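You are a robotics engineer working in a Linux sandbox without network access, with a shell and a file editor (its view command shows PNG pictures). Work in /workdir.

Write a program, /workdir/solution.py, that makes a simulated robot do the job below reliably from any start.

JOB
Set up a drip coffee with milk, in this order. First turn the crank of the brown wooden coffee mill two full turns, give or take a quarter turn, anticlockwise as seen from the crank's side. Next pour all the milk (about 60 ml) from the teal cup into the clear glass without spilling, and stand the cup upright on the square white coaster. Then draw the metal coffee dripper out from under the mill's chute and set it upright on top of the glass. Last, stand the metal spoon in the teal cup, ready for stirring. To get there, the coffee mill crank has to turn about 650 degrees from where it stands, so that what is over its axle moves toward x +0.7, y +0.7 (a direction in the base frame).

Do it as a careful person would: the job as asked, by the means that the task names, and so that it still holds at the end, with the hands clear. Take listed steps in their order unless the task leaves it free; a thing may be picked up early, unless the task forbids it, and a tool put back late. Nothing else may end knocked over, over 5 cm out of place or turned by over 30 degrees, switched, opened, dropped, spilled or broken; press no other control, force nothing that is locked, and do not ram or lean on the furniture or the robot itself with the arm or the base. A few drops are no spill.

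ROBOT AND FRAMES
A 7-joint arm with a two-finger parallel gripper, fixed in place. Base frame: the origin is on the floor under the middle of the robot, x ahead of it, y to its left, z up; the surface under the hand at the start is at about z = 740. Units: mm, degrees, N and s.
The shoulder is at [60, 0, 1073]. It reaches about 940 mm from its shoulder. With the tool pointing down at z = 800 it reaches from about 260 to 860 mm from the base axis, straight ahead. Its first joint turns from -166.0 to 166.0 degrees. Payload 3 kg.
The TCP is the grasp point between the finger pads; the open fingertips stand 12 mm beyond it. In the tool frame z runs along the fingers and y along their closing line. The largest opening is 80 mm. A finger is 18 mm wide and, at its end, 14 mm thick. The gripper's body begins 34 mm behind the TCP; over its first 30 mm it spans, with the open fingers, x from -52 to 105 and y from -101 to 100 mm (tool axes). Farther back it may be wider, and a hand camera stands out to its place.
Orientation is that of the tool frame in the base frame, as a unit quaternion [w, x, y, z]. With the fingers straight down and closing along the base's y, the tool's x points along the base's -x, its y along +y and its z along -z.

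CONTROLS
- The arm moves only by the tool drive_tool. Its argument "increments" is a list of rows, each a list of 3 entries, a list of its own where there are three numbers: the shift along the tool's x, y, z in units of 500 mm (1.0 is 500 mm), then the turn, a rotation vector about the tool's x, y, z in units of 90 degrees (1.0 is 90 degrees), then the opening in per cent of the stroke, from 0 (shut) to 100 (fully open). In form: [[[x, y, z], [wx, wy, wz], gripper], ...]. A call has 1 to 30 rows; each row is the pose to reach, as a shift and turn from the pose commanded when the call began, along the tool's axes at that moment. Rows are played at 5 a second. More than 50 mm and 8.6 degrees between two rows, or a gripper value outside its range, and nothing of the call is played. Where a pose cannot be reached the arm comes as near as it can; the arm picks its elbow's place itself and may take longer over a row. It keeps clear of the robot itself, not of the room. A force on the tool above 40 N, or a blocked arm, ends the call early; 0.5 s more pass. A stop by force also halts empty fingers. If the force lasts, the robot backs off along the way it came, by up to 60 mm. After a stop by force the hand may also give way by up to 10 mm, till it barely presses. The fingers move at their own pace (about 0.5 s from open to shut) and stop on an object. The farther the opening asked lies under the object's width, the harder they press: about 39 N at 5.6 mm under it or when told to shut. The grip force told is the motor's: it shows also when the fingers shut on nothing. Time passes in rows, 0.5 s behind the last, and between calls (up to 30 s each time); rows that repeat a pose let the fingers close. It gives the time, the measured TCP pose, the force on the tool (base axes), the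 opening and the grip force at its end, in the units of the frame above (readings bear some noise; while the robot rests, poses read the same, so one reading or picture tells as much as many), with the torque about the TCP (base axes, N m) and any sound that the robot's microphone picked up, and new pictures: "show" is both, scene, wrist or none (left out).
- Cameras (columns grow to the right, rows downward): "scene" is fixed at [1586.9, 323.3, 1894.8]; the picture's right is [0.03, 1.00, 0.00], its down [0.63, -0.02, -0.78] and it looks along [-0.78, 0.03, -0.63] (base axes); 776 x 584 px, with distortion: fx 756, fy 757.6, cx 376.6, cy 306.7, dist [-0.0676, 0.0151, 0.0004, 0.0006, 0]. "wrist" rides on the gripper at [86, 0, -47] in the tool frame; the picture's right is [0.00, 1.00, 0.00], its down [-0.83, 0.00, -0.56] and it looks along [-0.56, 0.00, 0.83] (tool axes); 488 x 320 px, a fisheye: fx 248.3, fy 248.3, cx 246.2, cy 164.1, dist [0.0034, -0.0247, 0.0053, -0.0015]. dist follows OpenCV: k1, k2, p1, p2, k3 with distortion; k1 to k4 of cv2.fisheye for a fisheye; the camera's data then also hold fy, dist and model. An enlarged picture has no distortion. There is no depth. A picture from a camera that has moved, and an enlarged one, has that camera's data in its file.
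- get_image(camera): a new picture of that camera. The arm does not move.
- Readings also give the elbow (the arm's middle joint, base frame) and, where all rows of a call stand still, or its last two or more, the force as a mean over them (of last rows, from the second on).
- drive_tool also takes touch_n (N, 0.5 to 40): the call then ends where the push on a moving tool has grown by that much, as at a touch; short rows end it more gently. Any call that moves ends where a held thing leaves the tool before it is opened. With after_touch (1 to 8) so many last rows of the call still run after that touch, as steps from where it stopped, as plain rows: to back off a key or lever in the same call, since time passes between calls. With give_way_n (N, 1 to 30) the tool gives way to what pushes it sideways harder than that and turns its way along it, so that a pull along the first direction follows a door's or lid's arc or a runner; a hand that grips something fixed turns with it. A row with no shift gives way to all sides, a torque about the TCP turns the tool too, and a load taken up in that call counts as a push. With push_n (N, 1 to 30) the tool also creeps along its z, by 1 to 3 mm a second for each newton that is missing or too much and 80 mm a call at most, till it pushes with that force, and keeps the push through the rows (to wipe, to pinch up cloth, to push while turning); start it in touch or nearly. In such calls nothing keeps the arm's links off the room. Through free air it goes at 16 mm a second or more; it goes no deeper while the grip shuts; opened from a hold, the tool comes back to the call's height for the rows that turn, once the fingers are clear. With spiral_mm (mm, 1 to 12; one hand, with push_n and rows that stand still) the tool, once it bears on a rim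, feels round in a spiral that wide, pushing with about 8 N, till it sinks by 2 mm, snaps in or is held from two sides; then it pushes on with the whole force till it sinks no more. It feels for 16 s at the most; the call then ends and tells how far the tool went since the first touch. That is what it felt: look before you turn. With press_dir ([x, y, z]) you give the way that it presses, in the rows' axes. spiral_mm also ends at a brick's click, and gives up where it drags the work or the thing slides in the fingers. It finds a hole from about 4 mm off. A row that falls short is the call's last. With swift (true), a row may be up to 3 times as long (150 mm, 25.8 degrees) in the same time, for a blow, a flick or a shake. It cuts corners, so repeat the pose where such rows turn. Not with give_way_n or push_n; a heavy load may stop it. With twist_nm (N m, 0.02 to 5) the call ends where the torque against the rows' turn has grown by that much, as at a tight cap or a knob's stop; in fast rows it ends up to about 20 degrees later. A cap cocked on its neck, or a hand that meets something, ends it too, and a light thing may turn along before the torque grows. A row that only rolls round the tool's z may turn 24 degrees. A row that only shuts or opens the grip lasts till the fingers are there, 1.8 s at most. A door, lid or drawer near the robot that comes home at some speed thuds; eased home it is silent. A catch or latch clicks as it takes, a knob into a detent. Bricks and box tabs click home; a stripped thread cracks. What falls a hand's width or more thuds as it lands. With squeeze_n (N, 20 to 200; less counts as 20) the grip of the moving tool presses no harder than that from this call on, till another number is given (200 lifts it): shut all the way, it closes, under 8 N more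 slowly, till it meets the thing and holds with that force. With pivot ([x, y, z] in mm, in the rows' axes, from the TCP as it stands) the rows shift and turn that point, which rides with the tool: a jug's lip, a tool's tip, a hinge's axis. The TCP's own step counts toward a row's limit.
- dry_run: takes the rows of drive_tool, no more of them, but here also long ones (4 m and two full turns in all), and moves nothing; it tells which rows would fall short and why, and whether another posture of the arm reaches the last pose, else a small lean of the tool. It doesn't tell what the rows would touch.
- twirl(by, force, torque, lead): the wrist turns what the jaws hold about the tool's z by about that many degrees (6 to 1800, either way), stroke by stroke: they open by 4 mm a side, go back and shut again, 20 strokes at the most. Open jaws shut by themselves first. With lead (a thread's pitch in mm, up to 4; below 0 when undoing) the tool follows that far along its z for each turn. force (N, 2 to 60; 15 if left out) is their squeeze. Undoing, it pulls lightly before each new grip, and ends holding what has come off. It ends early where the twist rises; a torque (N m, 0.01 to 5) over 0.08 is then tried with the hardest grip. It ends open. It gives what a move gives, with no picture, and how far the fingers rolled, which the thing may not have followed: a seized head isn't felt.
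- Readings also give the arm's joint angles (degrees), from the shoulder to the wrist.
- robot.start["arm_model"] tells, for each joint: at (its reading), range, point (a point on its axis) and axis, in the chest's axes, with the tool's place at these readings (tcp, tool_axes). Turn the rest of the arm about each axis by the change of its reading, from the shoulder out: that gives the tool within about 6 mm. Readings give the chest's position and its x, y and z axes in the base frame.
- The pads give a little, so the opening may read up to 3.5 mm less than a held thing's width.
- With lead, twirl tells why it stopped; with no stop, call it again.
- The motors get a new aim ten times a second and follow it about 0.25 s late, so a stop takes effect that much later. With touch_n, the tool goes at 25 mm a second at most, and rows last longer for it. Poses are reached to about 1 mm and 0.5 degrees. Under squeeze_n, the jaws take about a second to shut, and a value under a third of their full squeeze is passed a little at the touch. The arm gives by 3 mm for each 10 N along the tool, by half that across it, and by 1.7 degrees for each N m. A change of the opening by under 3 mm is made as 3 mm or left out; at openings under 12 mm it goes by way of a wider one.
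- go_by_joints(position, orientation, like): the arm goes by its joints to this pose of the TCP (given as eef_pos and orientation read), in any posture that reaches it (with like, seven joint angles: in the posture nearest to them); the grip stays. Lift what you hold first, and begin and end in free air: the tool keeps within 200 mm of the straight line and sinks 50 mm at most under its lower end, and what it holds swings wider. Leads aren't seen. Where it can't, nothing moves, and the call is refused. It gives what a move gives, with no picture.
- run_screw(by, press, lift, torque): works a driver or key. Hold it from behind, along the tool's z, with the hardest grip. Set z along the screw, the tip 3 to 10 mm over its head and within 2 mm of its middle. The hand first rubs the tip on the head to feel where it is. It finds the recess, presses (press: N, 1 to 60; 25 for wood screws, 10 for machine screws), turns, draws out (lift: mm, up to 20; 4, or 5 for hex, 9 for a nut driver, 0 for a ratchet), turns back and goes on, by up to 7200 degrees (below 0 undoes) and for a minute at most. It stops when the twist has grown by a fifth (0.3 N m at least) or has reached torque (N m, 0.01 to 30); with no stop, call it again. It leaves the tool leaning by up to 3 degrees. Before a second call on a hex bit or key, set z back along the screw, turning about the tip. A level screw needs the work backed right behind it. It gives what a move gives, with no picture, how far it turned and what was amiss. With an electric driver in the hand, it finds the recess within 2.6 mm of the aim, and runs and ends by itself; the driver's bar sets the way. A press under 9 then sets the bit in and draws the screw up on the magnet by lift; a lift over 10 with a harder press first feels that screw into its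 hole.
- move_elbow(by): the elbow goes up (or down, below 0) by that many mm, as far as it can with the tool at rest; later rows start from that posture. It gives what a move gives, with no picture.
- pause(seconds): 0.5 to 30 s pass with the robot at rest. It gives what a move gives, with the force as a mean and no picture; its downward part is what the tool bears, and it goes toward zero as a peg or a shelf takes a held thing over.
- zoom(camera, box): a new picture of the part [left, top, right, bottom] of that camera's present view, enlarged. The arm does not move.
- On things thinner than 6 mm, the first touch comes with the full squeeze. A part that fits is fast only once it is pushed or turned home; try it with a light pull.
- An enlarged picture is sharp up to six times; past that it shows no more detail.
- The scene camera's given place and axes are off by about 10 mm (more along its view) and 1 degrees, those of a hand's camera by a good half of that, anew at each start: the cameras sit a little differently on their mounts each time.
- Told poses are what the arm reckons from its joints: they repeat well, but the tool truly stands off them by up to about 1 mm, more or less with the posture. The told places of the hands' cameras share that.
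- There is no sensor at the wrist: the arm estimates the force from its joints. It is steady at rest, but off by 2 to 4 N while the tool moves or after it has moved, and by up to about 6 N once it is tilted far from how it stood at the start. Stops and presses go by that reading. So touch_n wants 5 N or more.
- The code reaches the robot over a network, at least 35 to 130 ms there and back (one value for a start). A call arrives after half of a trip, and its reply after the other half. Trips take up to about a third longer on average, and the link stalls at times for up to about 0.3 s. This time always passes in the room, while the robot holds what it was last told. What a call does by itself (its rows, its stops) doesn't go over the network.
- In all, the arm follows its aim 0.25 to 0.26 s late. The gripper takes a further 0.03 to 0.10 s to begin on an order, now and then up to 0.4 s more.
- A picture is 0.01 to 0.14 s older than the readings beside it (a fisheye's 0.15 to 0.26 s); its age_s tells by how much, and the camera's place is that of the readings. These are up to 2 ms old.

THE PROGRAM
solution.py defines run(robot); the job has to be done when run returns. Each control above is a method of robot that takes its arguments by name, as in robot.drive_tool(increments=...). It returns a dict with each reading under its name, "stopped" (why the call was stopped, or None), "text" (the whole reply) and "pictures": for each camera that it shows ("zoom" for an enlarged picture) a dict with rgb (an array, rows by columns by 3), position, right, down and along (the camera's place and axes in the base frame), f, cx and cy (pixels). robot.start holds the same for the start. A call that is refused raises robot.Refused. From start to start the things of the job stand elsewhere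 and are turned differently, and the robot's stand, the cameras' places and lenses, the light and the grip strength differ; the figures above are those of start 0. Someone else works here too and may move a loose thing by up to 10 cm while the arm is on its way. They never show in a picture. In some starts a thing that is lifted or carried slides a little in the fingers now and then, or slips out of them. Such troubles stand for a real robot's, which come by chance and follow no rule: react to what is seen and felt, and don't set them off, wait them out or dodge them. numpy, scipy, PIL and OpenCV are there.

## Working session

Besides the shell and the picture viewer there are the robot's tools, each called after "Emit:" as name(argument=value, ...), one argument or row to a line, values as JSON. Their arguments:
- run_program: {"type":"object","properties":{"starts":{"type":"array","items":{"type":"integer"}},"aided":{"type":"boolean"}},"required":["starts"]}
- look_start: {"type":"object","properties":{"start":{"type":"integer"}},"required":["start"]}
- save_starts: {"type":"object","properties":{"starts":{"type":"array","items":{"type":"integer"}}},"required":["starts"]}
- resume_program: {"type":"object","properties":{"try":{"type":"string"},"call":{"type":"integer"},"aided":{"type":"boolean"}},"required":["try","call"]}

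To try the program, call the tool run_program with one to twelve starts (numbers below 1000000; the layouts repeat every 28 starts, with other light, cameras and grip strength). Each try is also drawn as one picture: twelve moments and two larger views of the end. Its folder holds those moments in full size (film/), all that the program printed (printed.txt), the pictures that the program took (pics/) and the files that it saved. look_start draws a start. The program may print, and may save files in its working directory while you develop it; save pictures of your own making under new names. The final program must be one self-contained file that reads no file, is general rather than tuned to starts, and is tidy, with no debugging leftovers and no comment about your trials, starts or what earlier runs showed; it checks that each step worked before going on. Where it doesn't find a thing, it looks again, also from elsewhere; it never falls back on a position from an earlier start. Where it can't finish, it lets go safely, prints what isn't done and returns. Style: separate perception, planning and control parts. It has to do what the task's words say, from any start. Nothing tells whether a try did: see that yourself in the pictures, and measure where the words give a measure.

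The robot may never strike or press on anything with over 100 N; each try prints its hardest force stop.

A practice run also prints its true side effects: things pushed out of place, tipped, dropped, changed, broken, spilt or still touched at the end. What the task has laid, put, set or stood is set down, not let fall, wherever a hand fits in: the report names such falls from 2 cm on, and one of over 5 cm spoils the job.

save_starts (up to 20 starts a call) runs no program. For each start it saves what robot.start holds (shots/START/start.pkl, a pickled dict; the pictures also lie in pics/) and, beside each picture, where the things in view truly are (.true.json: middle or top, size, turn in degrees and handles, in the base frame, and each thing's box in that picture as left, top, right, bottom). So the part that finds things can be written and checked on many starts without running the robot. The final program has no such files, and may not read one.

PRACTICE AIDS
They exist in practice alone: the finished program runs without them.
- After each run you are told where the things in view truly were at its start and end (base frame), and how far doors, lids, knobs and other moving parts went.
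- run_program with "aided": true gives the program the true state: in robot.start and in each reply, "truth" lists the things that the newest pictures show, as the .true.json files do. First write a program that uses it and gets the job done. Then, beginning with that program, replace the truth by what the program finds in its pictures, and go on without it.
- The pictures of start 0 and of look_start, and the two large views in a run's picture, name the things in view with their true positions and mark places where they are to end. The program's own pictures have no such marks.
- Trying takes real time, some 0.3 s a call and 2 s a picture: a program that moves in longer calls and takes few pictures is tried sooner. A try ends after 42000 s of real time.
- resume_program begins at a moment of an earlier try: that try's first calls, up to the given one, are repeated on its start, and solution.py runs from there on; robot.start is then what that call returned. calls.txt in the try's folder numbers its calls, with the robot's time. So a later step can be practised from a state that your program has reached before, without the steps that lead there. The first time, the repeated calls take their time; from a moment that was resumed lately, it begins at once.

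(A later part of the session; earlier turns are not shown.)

```bash
cd /workdir && cat dev/cam0.py dev/mont2.py; ls runs/011_start6 runs/011_start6/pics | head -60; python - <<'E'
import pickle,numpy as np
L=pickle.load(open('runs/011_start6/log.pkl','rb'))
for i,e in enumerate(L):
    p=e['pic']; print(i,e['step'],e['held'],p['rgb'].shape,round(p['f']),p.get('model'),np.round(p['position']),np.round(p['along'],2),len(e['fresh']))
print(L[0]['pic'].keys()); print(L[0]['truth'].keys())
for k in ['tooth mug','glass','blank coaster','coffee dripper','spoon','coffee mill','coffee mill crank','coffee mill hopper']: print(L[7]['truth'].get(k))
E
```

```text
import numpy as np, cv2
from scipy.spatial.transform import Rotation as Rot
from scipy.optimize import least_squares
class View:
    def __init__(s,pic,mount=None):
        s.rgb=pic['rgb']; s.h,s.w=s.rgb.shape[:2]
        s.p0=np.array(pic['position'],float)
        M=np.column_stack([pic['right'],pic['down'],pic['along']]); U,_,Vt=np.linalg.svd(M); s.R0=U@Vt
        s.f=np.array([pic['f'],pic.get('fy',pic['f'])]); s.c=np.array([pic['cx'],pic['cy']])
        s.model=pic.get('model'); s.dist=pic.get('dist'); s.set(np.zeros(6) if mount is None else mount)
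    def set(s,m):
        s.p=s.p0+s.R0@m[:3]; s.R=s.R0@Rot.from_rotvec(m[3:6]).as_matrix()
    def project(s,X):
        Y=(np.asarray(X,float)-s.p)@s.R
        if s.model=='fisheye':
            r=np.hypot(Y[...,0],Y[...,1])+1e-9; t=np.arctan2(r,Y[...,2]); k=s.dist; t2=t*t
            xy=Y[...,:2]*(t*(1+t2*(k[0]+t2*(k[1]+t2*(k[2]+t2*k[3]))))/r)[...,None]
        else:
            xy=Y[...,:2]/Y[...,2:]
            if s.model=='radial':
                k1,k2,p1,p2,k3=s.dist; x,y=xy[...,0],xy[...,1]; r2=x*x+y*y; g=1+r2*(k1+r2*(k2+r2*k3))
                xy=np.stack([x*g+2*p1*x*y+p2*(r2+2*x*x),y*g+p1*(r2+2*y*y)+2*p2*x*y],-1)
        return xy*s.f+s.c
    def local(s,uv):
        uv=np.asarray(uv,float).reshape(-1,1,2); K=np.array([[s.f[0],0,s.c[0]],[0,s.f[1],s.c[1]],[0,0,1]])
        if s.model=='fisheye': xy=cv2.fisheye.undistortPoints(uv,K,np.array(s.dist))
        else: xy=cv2.undistortPoints(uv,K,np.array(s.dist) if s.model else None)
        d=np.c_[xy.reshape(-1,2),np.ones(len(xy))]; return d/np.linalg.norm(d,axis=1)[:,None]
    def rays(s,uv): return s.local(uv)@s.R.T
    def on_z(s,uv,z):
        d=s.rays(uv); return s.p+d*((z-s.p[2])/d[:,2])[:,None]
def tri(obs):
    A=np.zeros((3,3)); b=np.zeros(3)
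    for v,uv in obs:
        d=v.rays([uv])[0]; P=np.eye(3)-np.outer(d,d); A+=P; b+=P@v.p
    X=np.linalg.solve(A,b); return X,[np.round(v.project(X)-uv,1) for v,uv in obs]
def calibrate(views):
    sift=cv2.SIFT_create(contrastThreshold=0.02,enable_precise_upscale=True); F=[]
    for v in views:
        k,d=sift.detectAndCompute(cv2.cvtColor(v.rgb,cv2.COLOR_RGB2GRAY),None); F.append((v.local([x.pt for x in k]),d))
    I=[];J=[];A=[];B=[]
    for i in range(len(views)):
        for j in range(i):
            if np.linalg.norm(views[i].p0-views[j].p0)<20: continue
            for m,n in cv2.BFMatcher().knnMatch(F[i][1],F[j][1],k=2):
                if m.distance<0.8*n.distance: I.append(i);J.append(j);A.append(F[i][0][m.queryIdx]);B.append(F[j][0][m.trainIdx])
    I,J,A,B=map(np.array,(I,J,A,B))
    def res(m):
        for v in views: v.set(m)
        P=np.array([v.p for v in views]); R=np.array([v.R for v in views])
        a=np.einsum('nij,nj->ni',R[I],A); b=np.einsum('nij,nj->ni',R[J],B); t=P[J]-P[I]; t/=np.linalg.norm(t,axis=1)[:,None]
        na,nb=np.cross(t,a),np.cross(t,b)
        return (na*b).sum(1)/np.sqrt((na**2).sum(1)+(nb**2).sum(1))*400
    m=np.zeros(6); keep=np.abs(res(m))<12
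    for sc in (3,1,.4):
        r=least_squares(lambda m:np.r_[res(m)[keep],m[:3]/5*.3,m[3:]/.01*.3],m,loss='cauchy',f_scale=sc,x_scale=[1,1,1,.002,.002,.002]); m=r.x
    e=res(m); cov=np.linalg.inv(r.jac.T@r.jac)*.4**2
    print(len(I),keep.sum(),(abs(e)<1).sum(),np.median(abs(e[abs(e)<2])),'m',np.round(m[:3],2),np.round(np.degrees(m[3:]),3),'sd',np.round(np.sqrt(np.diag(cov))*[1,1,1,57,57,57],2))
    return m
import sys,pickle,numpy as np,cv2,glob
run=glob.glob('/workdir/runs/%s_*'%sys.argv[1])[0]; L=pickle.load(open(run+'/log.pkl','rb')); cols=int(sys.argv[2]); H=int(sys.argv[3])
idx=[int(x) for x in sys.argv[4].split(',')] if len(sys.argv)>4 else range(len(L))
ims=[]
for i in idx:
    im=L[i]['pic']['rgb']; s=H/488; im=cv2.resize(im,None,fx=s,fy=s,interpolation=cv2.INTER_AREA); c=np.zeros((H,H,3),np.uint8); c[:im.shape[0],:im.shape[1]]=im[:H,:H]
    cv2.putText(c,'%d %s'%(i,L[i].get('step','')),(3,14),0,.5,(0,255,0),1); ims.append(c)
while len(ims)%cols: ims.append(np.zeros_like(ims[0]))
cv2.imwrite('/workdir/pics/a.png',np.vstack([np.hstack(ims[i:i+cols]) for i in range(0,len(ims),cols)])[...,::-1])
runs/011_start6:
calls.txt
film
film.png
log.pkl
pics
printed.txt
solution.py

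runs/011_start6/pics:
000_scene.json
000_scene.png
000_wrist.json
000_wrist.png
003_wrist.json
003_wrist.png
007_wrist.json
007_wrist.png
010_wrist.json
010_wrist.png
014_wrist.json
014_wrist.png
017_wrist.json
017_wrist.png
021_wrist.json
021_wrist.png
024_wrist.json
024_wrist.png
028_wrist.json
028_wrist.png
031_zoom.json
031_zoom.png
035_zoom.json
035_zoom.png
038_zoom.json
038_zoom.png
044_wrist.json
044_wrist.png
126_zoom.json
126_zoom.png
130_zoom.json
130_zoom.png
133_zoom.json
133_zoom.png
136_zoom.json
136_zoom.png
140_zoom.json
140_zoom.png
143_zoom.json
143_zoom.png
146_zoom.json
146_zoom.png
152_wrist.json
152_wrist.png
159_wrist.json
159_wrist.png
161_wrist.json
161_wrist.png
168_wrist.json
168_wrist.png
0 survey None (320, 488, 3) 248 fisheye [ 388.   80. 1215.] [ 0.33  0.34 -0.88] 7
1 survey None (320, 488, 3) 248 fisheye [ 440.  223. 1266.] [ 0.14  0.   -0.99] 8
2 survey None (320, 488, 3) 248 fisheye [ 378.  337. 1266.] [ 0.02  0.14 -0.99] 11
3 survey None (320, 488, 3) 248 fisheye [ 211.  336. 1214.] [ 0.43  0.21 -0.88] 13
4 survey None (320, 488, 3) 248 fisheye [ 245.  319. 1215.] [-0.08  0.46 -0.88] 16
5 survey None (320, 488, 3) 248 fisheye [ 149.  455. 1266.] [ 0.1   0.1  -0.99] 16
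6 survey None (320, 488, 3) 248 fisheye [  21.  438. 1266.] [-0.08  0.12 -0.99] 16
7 survey None (320, 488, 3) 248 fisheye [ -66.  312. 1215.] [ 0.09  0.46 -0.88] 15
8 grind None (488, 488, 3) 558 None [ 102.  479. 1181.] [ 0.44  0.16 -0.88] 16
9 grind None (488, 488, 3) 558 None [ 231.  478. 1216.] [ 0.06  0.16 -0.98] 16
10 grind None (488, 488, 3) 558 None [ 299.  360. 1169.] [-0.14  0.51 -0.85] 16
11 grind None (320, 488, 3) 248 fisheye [169. 485. 972.] [ 0.6   0.66 -0.45] 16
12 grind None (488, 488, 3) 558 None [ 102.  479. 1181.] [ 0.44  0.16 -0.88] 16
13 grind None (488, 488, 3) 558 None [ 231.  479. 1216.] [ 0.06  0.17 -0.98] 16
14 grind None (488, 488, 3) 558 None [ 299.  360. 1169.] [-0.14  0.51 -0.85] 16
15 pour None (488, 488, 3) 538 None [ 305.  313. 1195.] [ 0.42  0.13 -0.9 ] 13
16 pour None (488, 488, 3) 541 None [ 434.  274. 1224.] [ 0.1   0.22 -0.97] 13
17 pour None (488, 488, 3) 541 None [ 345.  215. 1200.] [ 0.44 -0.   -0.9 ] 8
18 pour None (488, 488, 3) 538 None [ 458.  142. 1230.] [ 0.16  0.18 -0.97] 8
19 pour None (320, 488, 3) 248 fisheye [512. 222. 975.] [ 0.05 -0.04 -1.  ] 16
20 pour cup (320, 488, 3) 248 fisheye [ 399.  374. 1030.] [ 0.06 -0.01 -1.  ] 16
21 pour cup (320, 488, 3) 248 fisheye [ 399.  374. 1030.] [ 0.06 -0.01 -1.  ] 16
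22 pour cup (320, 488, 3) 248 fisheye [537. 353. 827.] [-0.97  0.15  0.2 ] 16
23 pour cup (320, 488, 3) 248 fisheye [ 400.  374. 1031.] [ 0.06 -0.01 -1.  ] 16
24 stand_cup cup (488, 488, 3) 443 None [ 492.  507. 1035.] [ 0.07 -0.01 -1.  ] 16
25 stand_cup cup (320, 488, 3) 248 fisheye [ 492.  507. 1035.] [ 0.07 -0.01 -1.  ] 16
26 stand_cup None (488, 488, 3) 538 None [ 401.  442. 1205.] [ 0.41  0.15 -0.9 ] 16
27 stand_cup None (488, 488, 3) 538 None [ 519.  374. 1221.] [ 0.12  0.33 -0.94] 16
28 cap_glass None (320, 488, 3) 248 fisheye [198. 426. 901.] [ 0.55  0.54 -0.63] 16
29 cap_glass None (320, 488, 3) 248 fisheye [358. 339. 935.] [ 0.06  0.03 -1.  ] 16
30 cap_glass dripper (320, 488, 3) 248 fisheye [ 402.  342. 1001.] [ 0.06  0.02 -1.  ] 16
31 cap_glass dripper (320, 488, 3) 248 fisheye [ 402.  342. 1001.] [ 0.06  0.02 -1.  ] 16
32 cap_glass None (488, 488, 3) 541 None [ 305.  314. 1257.] [ 0.42  0.12 -0.9 ] 8
33 cap_glass None (488, 488, 3) 538 None [ 435.  275. 1285.] [ 0.1   0.23 -0.97] 9
34 stand_spoon None (488, 488, 3) 600 None [ 219.  191. 1147.] [ 0.44  0.05 -0.9 ] 8
35 stand_spoon None (488, 488, 3) 569 None [ 354.  128. 1158.] [ 0.13  0.2  -0.97] 9
36 stand_spoon None (320, 488, 3) 248 fisheye [367. 254. 903.] [ 0.04 -0.05 -1.  ] 16
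37 stand_spoon spoon (488, 488, 3) 355 None [ 550.  530. 1082.] [ 0.03 -0.06 -1.  ] 16
38 stand_spoon spoon (320, 488, 3) 248 fisheye [ 550.  530. 1082.] [ 0.03 -0.06 -1.  ] 16
39 stand_spoon None (488, 488, 3) 541 None [ 402.  442. 1205.] [ 0.42  0.15 -0.9 ] 16
40 stand_spoon None (488, 488, 3) 541 None [ 519.  374. 1221.] [ 0.12  0.32 -0.94] 16
dict_keys(['position', 'right', 'down', 'along', 'f', 'cx', 'cy', 'fy', 'dist', 'model', 'age_s', 'rgb'])
dict_keys(['coffee mill crank', 'tooth mug', 'glass', 'blank coaster', 'coffee dripper', 'spoon', 'noodle pot'])
{'name': 'tooth mug', 'centre': [520.0, 216.0, 790.0], 'size': [70.0, 67.0, 100.0], 'yaw': -31.0, 'tilt': 0, 'foot_top_z': [740.0, 840.0]}
{'name': 'glass', 'centre': [473.0, 363.0, 788.0], 'size': [72.0, 68.0, 95.0], 'yaw': 5.0, 'tilt': 0, 'foot_top_z': [740.0, 835.0]}
{'name': 'blank coaster', 'centre': [566.0, 501.0, 742.0], 'size': [90.0, 90.0, 4.0], 'yaw': -143.0, 'tilt': 0, 'foot_top_z': [740.0, 744.0]}
{'name': 'coffee dripper', 'centre': [269.0, 495.0, 782.0], 'size': [100.0, 100.0, 60.0], 'yaw': -45.0, 'tilt': 0, 'foot_top_z': [752.0, 812.0]}
{'name': 'spoon', 'centre': [410.0, 212.0, 745.0], 'size': [160.0, 34.0, 10.0], 'yaw': -45.0, 'tilt': 0, 'foot_top_z': [740.0, 750.0]}
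{'name': 'coffee mill', 'centre': [281.0, 507.0, 822.0], 'size': [140.0, 135.0, 165.0], 'yaw': -45.0, 'tilt': 0, 'foot_top_z': [740.0, 905.0]}
{'name': 'coffee mill crank', 'centre': [240.0, 595.0, 897.0], 'handles': [[240.0, 611.0, 901.0]], 'moves': 'turns', 'axis': [-0.71, 0.71, 0.0], 'pivot': [226.0, 552.0, 882.0], 'now': 70.0, 'shut_open': [0.0, 360.0]}
{'name': 'coffee mill hopper', 'centre': [279.0, 506.0, 930.0], 'moves': 'turns', 'axis': [0.0, 0.0, 1.0], 'pivot': [279.0, 506.0, 906.0], 'now': 0.0, 'shut_open': [0.0, 5.0]}
```

Emit:
run_program(
  starts=[0,1,4],
  aided=true,
)

```text
start 0: the program ran to its end; ended at 376 s after 235 calls; force stops 0; side effects: none; picture: runs/012_start0/film.png
truly, at the start (base frame, mm): coffee mill crank middle [240.0, 595.0, 897.0], turned to 70.0 degrees (shut 0.0, open 360.0); tooth mug middle [303.0, 311.0, 790.0], turned 88.0 degrees; glass middle [453.0, 301.0, 788.0], turned 113.0 degrees; blank coaster middle [546.0, 465.0, 742.0], turned -22.0 degrees; coffee dripper middle [269.0, 495.0, 782.0], turned -45.0 degrees; spoon middle [410.0, 212.0, 745.0], turned -45.0 degrees; coffee mill hopper middle [279.0, 506.0, 930.0], turned to 0.0 degrees (shut 0.0, open 5.0); knitting machine crank middle [-13.0, 652.0, 918.0], turned to 0.0 degrees (shut 0.0, open 360.0); knitting machine needle four middle [96.0, 695.0, 915.0], slid to -0.0 (shut 0.0, open 24.0); knitting machine needle five middle [113.0, 699.0, 915.0], slid to -0.0 (shut 0.0, open 24.0); knitting machine needle three middle [78.0, 696.0, 915.0], slid to -0.0 (shut 0.0, open 24.0); knitting machine needle six middle [129.0, 707.0, 915.0], slid to -0.0 (shut 0.0, open 24.0); knitting machine needle two middle [62.0, 702.0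, 915.0], slid to -0.0 (shut 0.0, open 24.0); knitting machine needle seven middle [141.0, 720.0, 915.0], slid to -0.0 (shut 0.0, open 24.0); knitting machine needle one middle [48.0, 713.0, 915.0], slid to -0.0 (shut 0.0, open 24.0); coffee mill middle [281.0, 507.0, 822.0], turned -45.0 degrees
truly, at the end (base frame, mm): coffee mill crank middle [227.0, 584.0, 919.0], turned to 751.0 degrees (shut 0.0, open 360.0); tooth mug middle [546.0, 470.0, 794.0], turned -137.0 degrees; glass middle [453.0, 301.0, 788.0], turned 113.0 degrees; blank coaster middle [546.0, 465.0, 742.0], turned -22.0 degrees; coffee dripper middle [459.0, 295.0, 865.0], turned -86.0 degrees; spoon middle [538.0, 485.0, 816.0], turned -58.0 degrees; lime press lever middle [726.0, 628.0, 1127.0], turned to -0.0 degrees (shut 0.0, open 63.0); lime press ram middle [714.0, 615.0, 974.0], slid to -0.0 (shut 0.0, open 49.0); coffee mill hopper middle [279.0, 507.0, 930.0], turned to 0.0 degrees (shut 0.0, open 5.0); lime press middle [707.0, 608.0, 883.0], turned 135.0 degrees; coffee mill middle [280.0, 509.0, 822.0], turned -46.0 degrees; saturday lid middle [430.0, 548.0, 764.0], turned to -0.0 degrees (shut 0.0, open 95.0); sunday lid middle [406.0, 524.0, 764.0], turned to -0.0 degrees (shut 0.0, open 95.0); friday lid middle [454.0, 572.0, 764.0], turned to -0.0 degrees (shut 0.0, open 95.0); thursday lid middle [478.0, 596.0, 764.0], turned to -0.0 degrees (shut 0.0, open 95.0); wednesday lid middle [502.0, 621.0, 764.0], turned to -0.0 degrees (shut 0.0, open 95.0)
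truly, parts that move: coffee mill crank turns from 0 (shut) to 360 (open) degrees: 70 at the start, 69.8 to 751 on the way, 751 at the end; coffee mill hopper turns from 0 (shut) to 5 (open) degrees: 0 at the start, 0 to 0 on the way, 0 at the end; knitting machine crank turns from 0 (shut) to 360 (open) degrees: 0 at the start, 0 to 0 on the way, 0 at the end; knitting machine needle four slides from 0 (shut) to 24 (open) mm: -0 at the start, -0 to -0 on the way, -0 at the end; knitting machine needle five slides from 0 (shut) to 24 (open) mm: -0 at the start, -0 to -0 on the way, -0 at the end; knitting machine needle three slides from 0 (shut) to 24 (open) mm: -0 at the start, -0 to -0 on the way, -0 at the end; knitting machine needle six slides from 0 (shut) to 24 (open) mm: -0 at the start, -0 to -0 on the way, -0 at the end; knitting machine needle two slides from 0 (shut) to 24 (open) mm: -0 at the start, -0 to -0 on the way, -0 at the end
[0. 0.] tilt 0
   in hand cup off [-1.   4.2  0.6] tilt 1 w 65.8
 plan set the cup down cost 0.1 aim [119.  66.] [ 47.  33. -11. 101.  40.  50.  72.]
   STOP stopped in row 12: the force on the tool changed by as much as was asked; the commanded pose now lies on the row's line, as far along as the tool got [546.8 465.1 828.8] wanted [546. 465. 821.] [46. 40. -7. 99. 42. 45. 70.]
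   refind cup [546. 469. 744.] moved [3.9 0. ] tilt 0
== cap_glass
 plan take the dripper cost 7.5 aim [24.  5.] [  80.   28.   -2.  162. -126.   90.    9.]
   refind dripper [268. 497. 752.] moved [2.2 0. ] tilt 0
 plan draw the dripper out cost 6.4 aim [24.  5.] [  76.   28.    1.  162. -127.   92.    8.]
   STOP stopped in row 11: the force on the tool changed by as much as was asked; the commanded pose now lies on the row's line, as far along as the tool got [341.5 322.3 795.1] wanted [341.1 321.9 787. ] [  74.   33.   -4.  155. -134.   89.    7.]
 plan take the dripper cost 1.8 aim [-13.  52.] [ 48.  -2.  -3. 147. -71.  34. -61.]
   refind dripper [349. 326. 740.] moved [0.7 0. ] tilt 0
 plan bring the dripper to the glass cost 0.8 aim [-13.  52.] [ 44.  -2.   2. 147. -71.  33. -61.]
   refind glass [453. 301. 740.] moved [0. 0.] tilt 0
   in hand dripper off [0.  0.  0.3] tilt 0 w 62.0
 plan set the dripper down cost 0.2 aim [-13.  52.] [ 42.  -2.   3. 147. -71.  33. -61.]
   STOP stopped in row 12: the force on the tool changed by as much as was asked; the commanded pose now lies on the row's line, as far along as the tool got [450.2 302.2 880.5] wanted [450.1 301.7 872. ] [ 40.   9.   1. 142. -83.  30. -51.]
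   refind dripper [453. 300. 835.] moved [1.6 0. ] tilt 0
== stand_spoon
   refind spoon [410. 212. 740.] moved [0. 0.] tilt 0
 plan take the spoon cost 25.6 aim [-56. 129.] [  12.   33.   26.   99.   31.   55. -108.]
   refind spoon [410. 212. 740.] moved [0. 0.] tilt 0
 plan bring the spoon to the cup cost 24.0 aim [-56. 129.] [  12.   33.   27.   99.   31.   55. -108.]
   refind cup [546. 469. 744.] moved [0. 0.] tilt 0
   in hand spoon off [-0.9  0.4 -4. ] tilt 3 w 10.0
 plan stand the spoon in the cup cost 1.2 aim [-56. 129.] [  12.   33.   26.   99.   31.   55. -108.]
   STOP stopped in row 10: the force on the tool changed by as much as was asked; the commanded pose now lies on the row's line, as far along as the tool got [536.4 483.6 894.7] wanted [536.4 483.2 885. ] [  14.   39.   28.   99.   30.   48. -109.]
   refind cup [546. 470. 744.] moved [1. 0.] tilt 0

start 1: the program ran to its end; ended at 442 s after 250 calls; force stops 0; side effects: none; picture: runs/012_start1/film.png
truly, at the start (base frame, mm): coffee mill crank middle [489.0, -205.0, 897.0], turned to 70.0 degrees (shut 0.0, open 360.0); tooth mug middle [235.0, -513.0, 790.0], turned -168.0 degrees; glass middle [280.0, -315.0, 788.0], turned 145.0 degrees; blank coaster middle [379.0, -530.0, 742.0], turned -80.0 degrees; coffee dripper middle [389.0, -233.0, 782.0], turned -135.0 degrees; spoon middle [106.0, -375.0, 745.0], turned -135.0 degrees; coffee mill hopper middle [400.0, -244.0, 930.0], turned to 0.0 degrees (shut 0.0, open 5.0); knitting machine needle ten middle [664.0, -117.0, 915.0], slid to -0.0 (shut 0.0, open 24.0); knitting machine crank middle [546.0, 48.0, 918.0], turned to 0.0 degrees (shut 0.0, open 360.0); knitting machine needle ring middle [651.0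, -57.0, 897.0], turned to 0.0 degrees (shut 0.0, open 360.0); coffee mill middle [401.0, -246.0, 822.0], turned -135.0 degrees; knitting machine needle fourteen middle [711.0, -70.0, 915.0], slid to -0.0 (shut 0.0, open 24.0); knitting machine middle [683.0, -77.0, 852.0], turned 135.0 degrees; sugar pot lid middle [532.0, -274.0, 807.0], turned to -0.0 degrees (shut 0.0, open 100.0); sugar pot middle [530.0, -276.0, 771.0], turned 135.0 degrees; salt pot lid middle [603.0, -345.0, 807.0], turned to -0.0 degrees (shut 0.0, open 100.0)
truly, at the end (base frame, mm): coffee mill crank middle [478.0, -191.0, 920.0], turned to 749.3 degrees (shut 0.0, open 360.0); tooth mug middle [382.0, -530.0, 794.0], turned -132.0 degrees; glass middle [280.0, -315.0, 788.0], turned 145.0 degrees; blank coaster middle [379.0, -530.0, 742.0], turned -80.0 degrees; coffee dripper middle [280.0, -314.0, 865.0], turned 62.0 degrees; spoon middle [378.0, -547.0, 816.0], turned 73.0 degrees; lime press lever middle [522.0, -691.0, 1127.0], turned to -0.0 degrees (shut 0.0, open 63.0); lime press ram middle [509.0, -679.0, 974.0], slid to -0.0 (shut 0.0, open 49.0); coffee mill hopper middle [402.0, -243.0, 930.0], turned to 0.0 degrees (shut 0.0, open 5.0); lime press middle [502.0, -672.0, 883.0], turned 45.0 degrees; friday lid middle [466.0, -419.0, 764.0], turned to -0.0 degrees (shut 0.0, open 95.0); saturday lid middle [442.0, -395.0, 764.0], turned to -0.0 degrees (shut 0.0, open 95.0); coffee mill middle [403.0, -245.0, 822.0], turned -136.0 degrees; thursday lid middle [490.0, -443.0, 764.0], turned to -0.0 degrees (shut 0.0, open 95.0); sunday lid middle [418.0, -371.0, 764.0], turned to -0.0 degrees (shut 0.0, open 95.0); wednesday lid middle [514.0, -467.0, 764.0], turned to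 -0.0 degrees (shut 0.0, open 95.0)
truly, parts that move: coffee mill crank turns from 0 (shut) to 360 (open) degrees: 70 at the start, 69.7 to 749.3 on the way, 749.3 at the end; coffee mill hopper turns from 0 (shut) to 5 (open) degrees: 0 at the start, 0 to 0 on the way, 0 at the end; knitting machine needle ten slides from 0 (shut) to 24 (open) mm: -0 at the start, -0 to -0 on the way, -0 at the end; knitting machine crank turns from 0 (shut) to 360 (open) degrees: 0 at the start, 0 to 0 on the way, 0 at the end; knitting machine needle ring turns from 0 (shut) to 360 (open) degrees: 0 at the start, 0 to 0 on the way, 0 at the end; knitting machine needle fourteen slides from 0 (shut) to 24 (open) mm: -0 at the start, -0 to -0 on the way, -0 at the end; sugar pot lid turns from 0 (shut) to 100 (open) degrees: -0 at the start, -0 to -0 on the way, -0 at the end; salt pot lid turns from 0 (shut) to 100 (open) degrees: -0 at the start, -0 to -0 on the way, -0 at the end
cost 17.3 aim [-76.   5.] [  2.  32.  24. 155. -81.  96.   6.]
   refind dripper [ 391. -232.  752.] moved [2.2 0. ] tilt 0
 plan draw the dripper out cost 13.5 aim [-76.   5.] [  1.  32.  24. 155. -81.  97.   6.]
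   STOP stopped in row 11: the force on the tool changed by as much as was asked; the commanded pose now lies on the row's line, as far along as the tool got [ 358.6 -107.1  795. ] wanted [ 358.7 -106.5  787. ] [ -2.  35.  17. 154. -91.  95.   8.]
 plan take the dripper cost 5.1 aim [95. 52.] [-35.  11. -29. 126.  18.  81.  11.]
   refind dripper [ 361. -118.  740.] moved [2.4 0. ] tilt 0
 plan bring the dripper to the glass cost 3.7 aim [95. 52.] [-36.  11. -28. 126.  17.  81.  11.]
   refind glass [ 280. -315.  740.] moved [0. 0.] tilt 0
   in hand dripper off [-0.5  1.   1.2] tilt 0 w 62.1
 plan set the dripper down cost 0.2 aim [95. 52.] [-35.  11. -29. 126.  18.  81.  11.]
   STOP stopped in row 11: the force on the tool changed by as much as was asked; the commanded pose now lies on the row's line, as far along as the tool got [ 280.6 -318.6  879.7] wanted [ 280.3 -318.   872. ] [-34.  14. -28. 133.  21.  72.   9.]
   refind dripper [ 280. -314.  835.] moved [1.7 0. ] tilt 0
== stand_spoon
   refind spoon [ 106. -375.  740.] moved [0. 0.] tilt 0
 plan take the spoon cost 9.9 aim [-40.  52.] [-96.  11.   8. 153. 111.  28.  25.]
   refind spoon [ 106. -375.  740.] moved [0. 0.] tilt 0
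 plan put the spoon aside cost 9.4 aim [-40.  52.] [-93.  10.   5. 153. 111.  29.  25.]
   STOP stopped in row 10: the force on the tool changed by as much as was asked; the commanded pose now lies on the row's line, as far along as the tool got [ 119.6 -415.5  757.2] wanted [ 119.5 -415.4  749. ] [-91.  23.   5. 145. 120.  29.  15.]
 plan take the spoon cost 5.7 aim [ 71. 129.] [-32.  16. -23. 124. -58.  30. 104.]
   refind spoon [ 132. -425.  740.] moved [0.8 0.2] tilt 0
 plan bring the spoon to the cup cost 4.4 aim [ 71. 129.] [-31.  16. -24. 124. -57.  30. 104.]
   refind cup [ 383. -530.  744.] moved [0. 0.] tilt 0
   in hand spoon off [ 0.9  0.3 -5.8] tilt 5 w 10.2
 plan stand the spoon in the cup cost 3.7 aim [ 71. 129.] [-31.  16. -24. 124. -57.  30. 104.]
   STOP stopped in row 11: the force on the tool changed by as much as was asked; the commanded pose now lies on the row's line, as far along as the tool got [ 377.2 -546.7  894.5] wanted [ 377.5 -546.3  885. ] [-36.  25. -23. 120. -61.  24. 108.]
   refind cup [ 382. -530.  744.] moved [1. 0.] tilt 0

start 4: the program ran to its end; ended at 283 s after 178 calls; force stops 0; side effects: grinder is still touched; picture: runs/012_start4/film.png
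truly, at the start (base frame, mm): coffee mill crank middle [418.0, -205.0, 897.0], turned to 70.0 degrees (shut 0.0, open 360.0); tooth mug middle [94.0, -542.0, 790.0], turned 143.0 degrees; glass middle [323.0, -535.0, 788.0], turned -138.0 degrees; blank coaster middle [209.0, -383.0, 742.0], turned -11.0 degrees; coffee dripper middle [318.0, -233.0, 782.0], turned -135.0 degrees; spoon middle [35.0, -375.0, 745.0], turned -135.0 degrees; coffee mill hopper middle [329.0, -244.0, 930.0], turned to 0.0 degrees (shut 0.0, open 5.0); knitting machine needle five middle [522.0, -78.0, 915.0], slid to -0.0 (shut 0.0, open 24.0); knitting machine needle eleven middle [610.0, -111.0, 915.0], slid to -0.0 (shut 0.0, open 24.0); knitting machine needle ring middle [580.0, -56.0, 897.0], turned to 0.0 degrees (shut 0.0, open 360.0); knitting machine crank middle [476.0, 48.0, 918.0], turned to 0.0 degrees (shut 0.0, open 360.0); coffee mill middle [331.0, -246.0, 822.0], turned -135.0 degrees; sugar pot lid middle [461.0, -274.0, 807.0], turned to -0.0 degrees (shut 0.0, open 100.0); knitting machine middle [613.0, -77.0, 852.0], turned 135.0 degrees; salt pot lid middle [532.0, -345.0, 807.0], turned to -0.0 degrees (shut 0.0, open 100.0); sugar pot middle [460.0, -276.0, 771.0], turned 135.0 degrees
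truly, at the end (base frame, mm): coffee mill crank middle [408.0, -192.0, 919.0], turned to 751.4 degrees (shut 0.0, open 360.0); tooth mug middle [211.0, -384.0, 794.0], turned -23.0 degrees; glass middle [323.0, -535.0, 788.0], turned -138.0 degrees; blank coaster middle [209.0, -383.0, 742.0], turned -11.0 degrees; coffee dripper middle [155.0, -279.0, 770.0], turned 179.0 degrees; spoon middle [35.0, -375.0, 745.0], turned -135.0 degrees; coffee mill hopper middle [331.0, -244.0, 930.0], turned to 0.0 degrees (shut 0.0, open 5.0); coffee mill middle [333.0, -246.0, 823.0], turned -135.0 degrees; sunday lid middle [347.0, -371.0, 764.0], turned to -0.0 degrees (shut 0.0, open 95.0); vitamin tablet middle [345.0, -373.0, 746.0], turned 135.0 degrees; saturday lid middle [372.0, -395.0, 764.0], turned to -0.0 degrees (shut 0.0, open 95.0); sugar pot lid middle [461.0, -274.0, 807.0], turned to -0.0 degrees (shut 0.0, open 100.0); vitamin tablet middle [369.0, -397.0, 746.0], turned 135.0 degrees; sugar pot middle [460.0, -276.0, 771.0], turned 135.0 degrees; friday lid middle [396.0, -419.0, 764.0], turned to -0.0 degrees (shut 0.0, open 95.0); vitamin tablet middle [393.0, -421.0, 746.0], turned 135.0 degrees
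truly, parts that move: coffee mill crank turns from 0 (shut) to 360 (open) degrees: 70 at the start, 68.9 to 751.4 on the way, 751.4 at the end; coffee mill hopper turns from 0 (shut) to 5 (open) degrees: 0 at the start, 0 to 0 on the way, 0 at the end; knitting machine needle five slides from 0 (shut) to 24 (open) mm: -0 at the start, -0 to -0 on the way, -0 at the end; knitting machine needle eleven slides from 0 (shut) to 24 (open) mm: -0 at the start, -0 to -0 on the way, -0 at the end; knitting machine needle ring turns from 0 (shut) to 360 (open) degrees: 0 at the start, 0 to 0 on the way, 0 at the end; knitting machine crank turns from 0 (shut) to 360 (open) degrees: 0 at the start, 0 to 0 on the way, 0 at the end; sugar pot lid turns from 0 (shut) to 100 (open) degrees: -0 at the start, -0 to -0 on the way, -0 at the end; salt pot lid turns from 0 (shut) to 100 (open) degrees: -0 at the start, -0 to -0 on the way, -0 at the end
== survey
== grind
mill [ 329. -244.  740.] -135.0 70.0
 plan take the knob cost 15.8 aim [-135.   58.] [-21.   0.   6. 152. -83.  49.  25.]
mill [ 331.1 -243.2  740. ] -136.0 751.4
== pour
   refind glass [ 323. -535.  740.] moved [0. 0.] tilt 0
   refind cup [  94. -542.  740.] moved [0. 0.] tilt 0
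 plan take the cup cost 10.7 aim [-160.  148.] [-149.   82.   72.  128.  -26.   21. -116.]
   refind cup [  94. -542.  740.] moved [0. 0.] tilt 0
 plan bring the cup to the glass cost 8.8 aim [-160.  148.] [-148.   81.   72.  128.  -25.   21. -117.]
   refind glass [ 323. -535.  740.] moved [0. 0.] tilt 0
   in hand cup off [ 0.9 -0.7  1.5] tilt 1 w 67.9
 plan pour cost 7.3 aim [-160.  148.] [-148.   80.   72.  128.  -23.   21. -118.]
   in hand cup off [-0.5  0.5  3. ] tilt 2 w 66.8
== stand_cup
 plan bring the cup to the coaster cost 3.9 aim [81. 40.] [-72.  29.  -7. 111.  18.  90.  11.]
   refind coaster [ 209. -383.  740.] moved [0. 0.] tilt 0
   in hand cup off [ 0.5 -0.2  4.1] tilt 1 w 65.3
 plan set the cup down cost 0.3 aim [81. 40.] [-70.  29.  -9. 110.  19.  90.  10.]
   STOP stopped in row 13: the force on the tool changed by as much as was asked; the commanded pose now lies on the row's line, as far along as the tool got [ 208.3 -389.8  826.3] wanted [ 208.1 -388.9  821. ] [-68.  30.  -9. 118.  21.  82.   8.]
   refind cup [ 211. -384.  744.] moved [3.3 0. ] tilt 0
== cap_glass
 plan take the dripper cost 24.7 aim [-116.    5.] [-11.  29.  -1. 163. -77.  82.  11.]
   refind dripper [ 321. -232.  752.] moved [3.2 0. ] tilt 0
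 plan draw the dripper out cost 14.7 aim [-116.    5.] [-12.  29.   0. 163. -77.  82.  11.]
   STOP stopped in row 11: the force on the tool changed by as much as was asked; the commanded pose now lies on the row's line, as far along as the tool got [ 160.4 -263.5  792.8] wanted [ 159.9 -262.9  785. ] [-16.  34.  -6. 160. -88.  81.  15.]
 plan take the dripper cost 4.1 aim [-14.  40.] [-80.  13.   6. 131.  82.  41.  51.]
   STOP the arm fell short [ 180.9 -216.9  909.7] wanted [ 182.2 -218.7 1130. ] [-11.   0.   1. 174. -74.  87.  -6.]
TROUBLE the arm fell short
```

View /workdir/runs/012_start4/film.png

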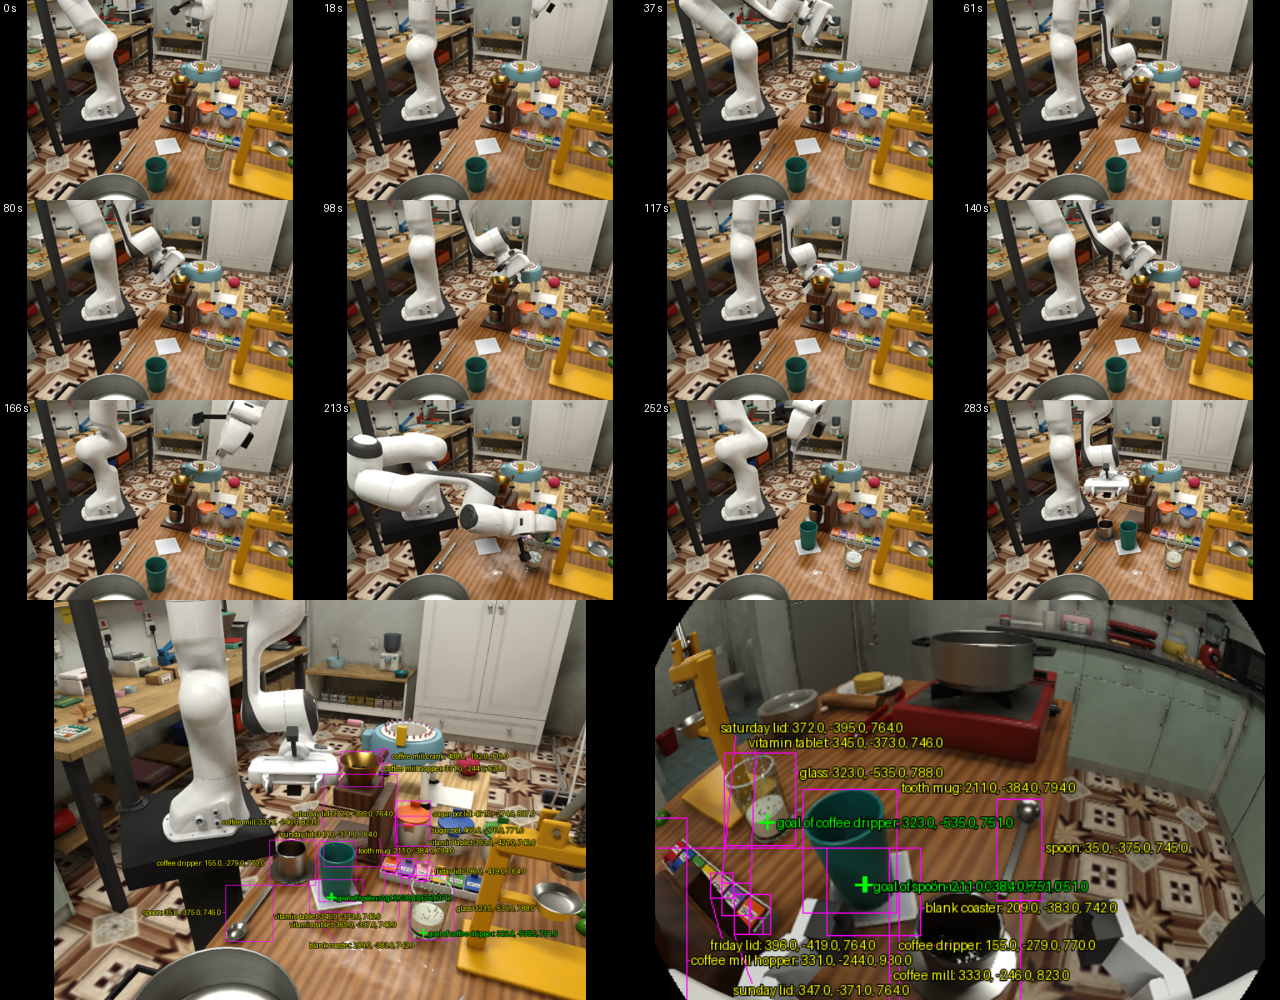

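```bash
cd /workdir && tail -25 runs/012_start4/calls.txt | cut -c1-220; ls runs/012_start4/film
```

```text
154 241.2 s drive_tool
155 242.3 s drive_tool
156 244.1 s drive_tool
157 246.5 s drive_tool
158 248.6 s go_by_joints
159 249.7 s pause
160 249.7 s zoom
161 251.7 s go_by_joints
162 252.8 s pause
163 252.8 s zoom
164 258.2 s go_by_joints
165 259.1 s drive_tool
166 261.9 s drive_tool
167 262.9 s pause
168 263.0 s get_image
169 263.9 s drive_tool
170 266.7 s drive_tool
171 268.4 s drive_tool
172 271.3 s drive_tool
173 273.8 s drive_tool
174 274.8 s drive_tool
175 277.5 s drive_tool
176 278.7 s drive_tool
177 280.2 s drive_tool
178 283.3 s drive_tool
00_0s.png
01_18s.png
02_37s.png
03_61s.png
04_80s.png
05_98s.png
06_117s.png
07_140s.png
08_166s.png
09_213s.png
10_252s.png
11_283s.png
```

```bash
cd /workdir && python - <<'E'
import cv2,numpy as np
a=[cv2.imread('runs/012_start4/film/'+n) for n in ('09_213s.png','11_283s.png')]
print(a[0].shape)
cv2.imwrite('pics/a.png',np.hstack([cv2.resize(x[250:,100:700],None,fx=1.3,fy=1.3) for x in a]))
E
```

```text
(400, 640, 3)
```

View /workdir/pics/a.png

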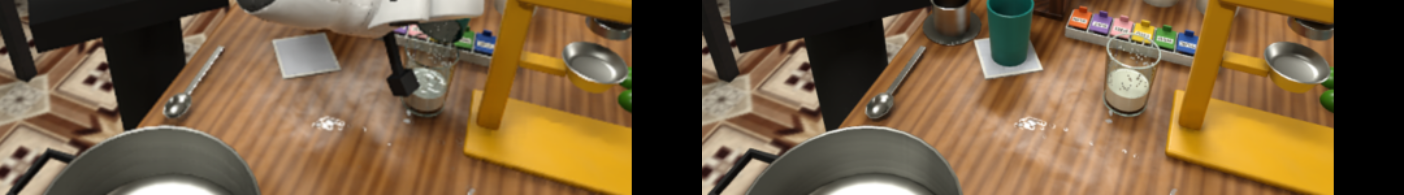

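```bash
cd /workdir && sed -i "s#run=glob.glob('/workdir/runs/%s_\*'%sys.argv\[1\])\[0\]#run=sorted(glob.glob('/workdir/runs/%s*'%sys.argv[1]))[0]#" dev/mont2.py && python dev/mont2.py 012_start4 4 400 17,19,20,22,23,24,26,27
```

```text
(no output)
```

View /workdir/pics/a.png

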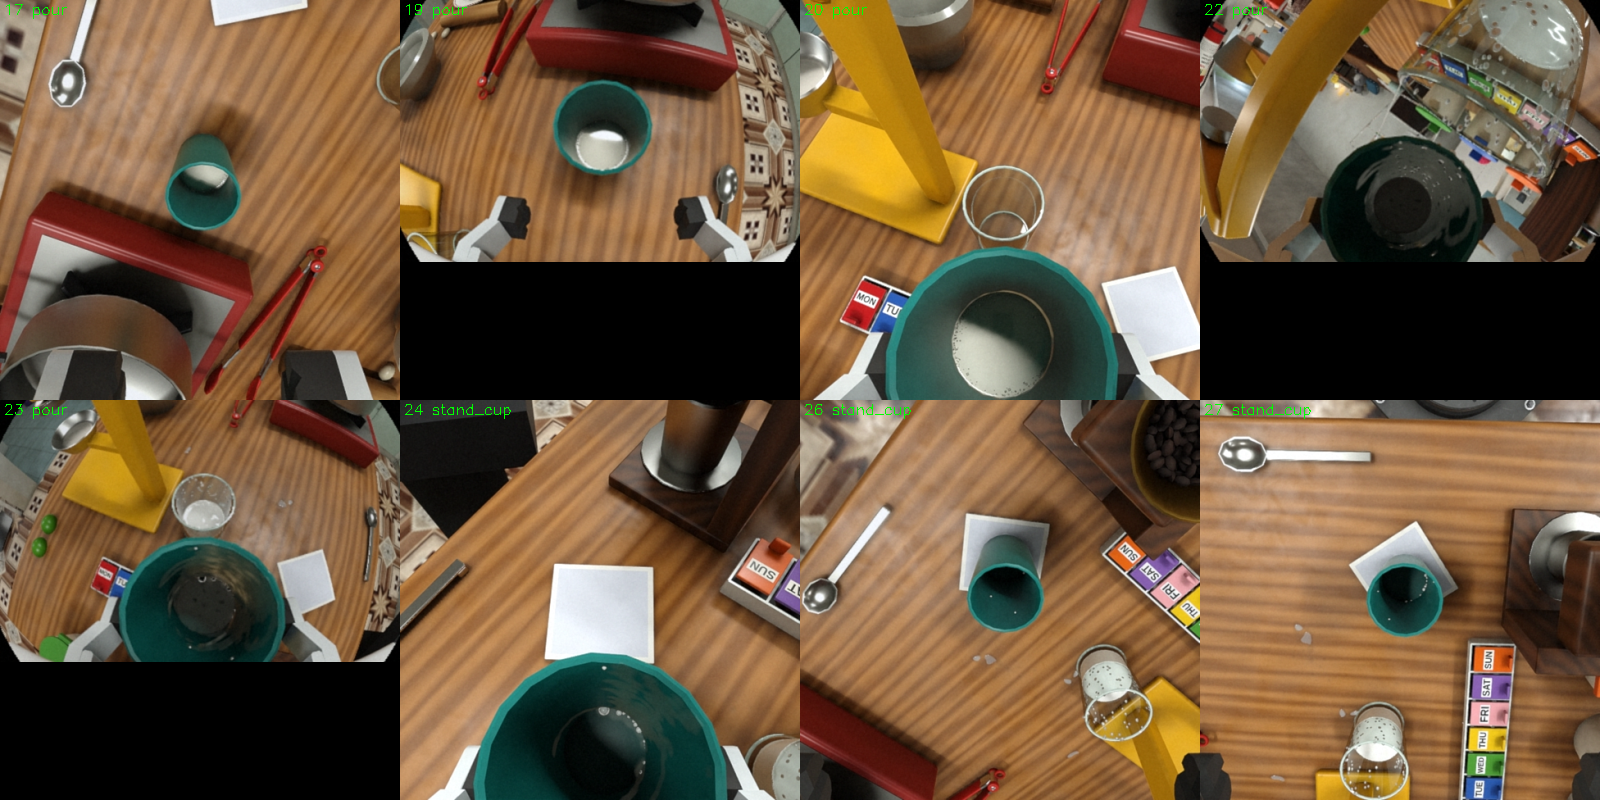

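```bash
cd /workdir && python - <<'E'
import pickle,cv2,numpy as np
L=pickle.load(open('runs/012_start0/log.pkl','rb'))
ims=[L[i]['pic']['rgb'] for i in range(8)]+[cv2.resize(cv2.imread('runs/012_start0/pics/000_scene.png')[...,::-1],(488,320))]
cv2.imwrite('pics/a.png',np.vstack([np.hstack(ims[i:i+3]) for i in (0,3,6)])[...,::-1])
E
```

```text
(no output)
```

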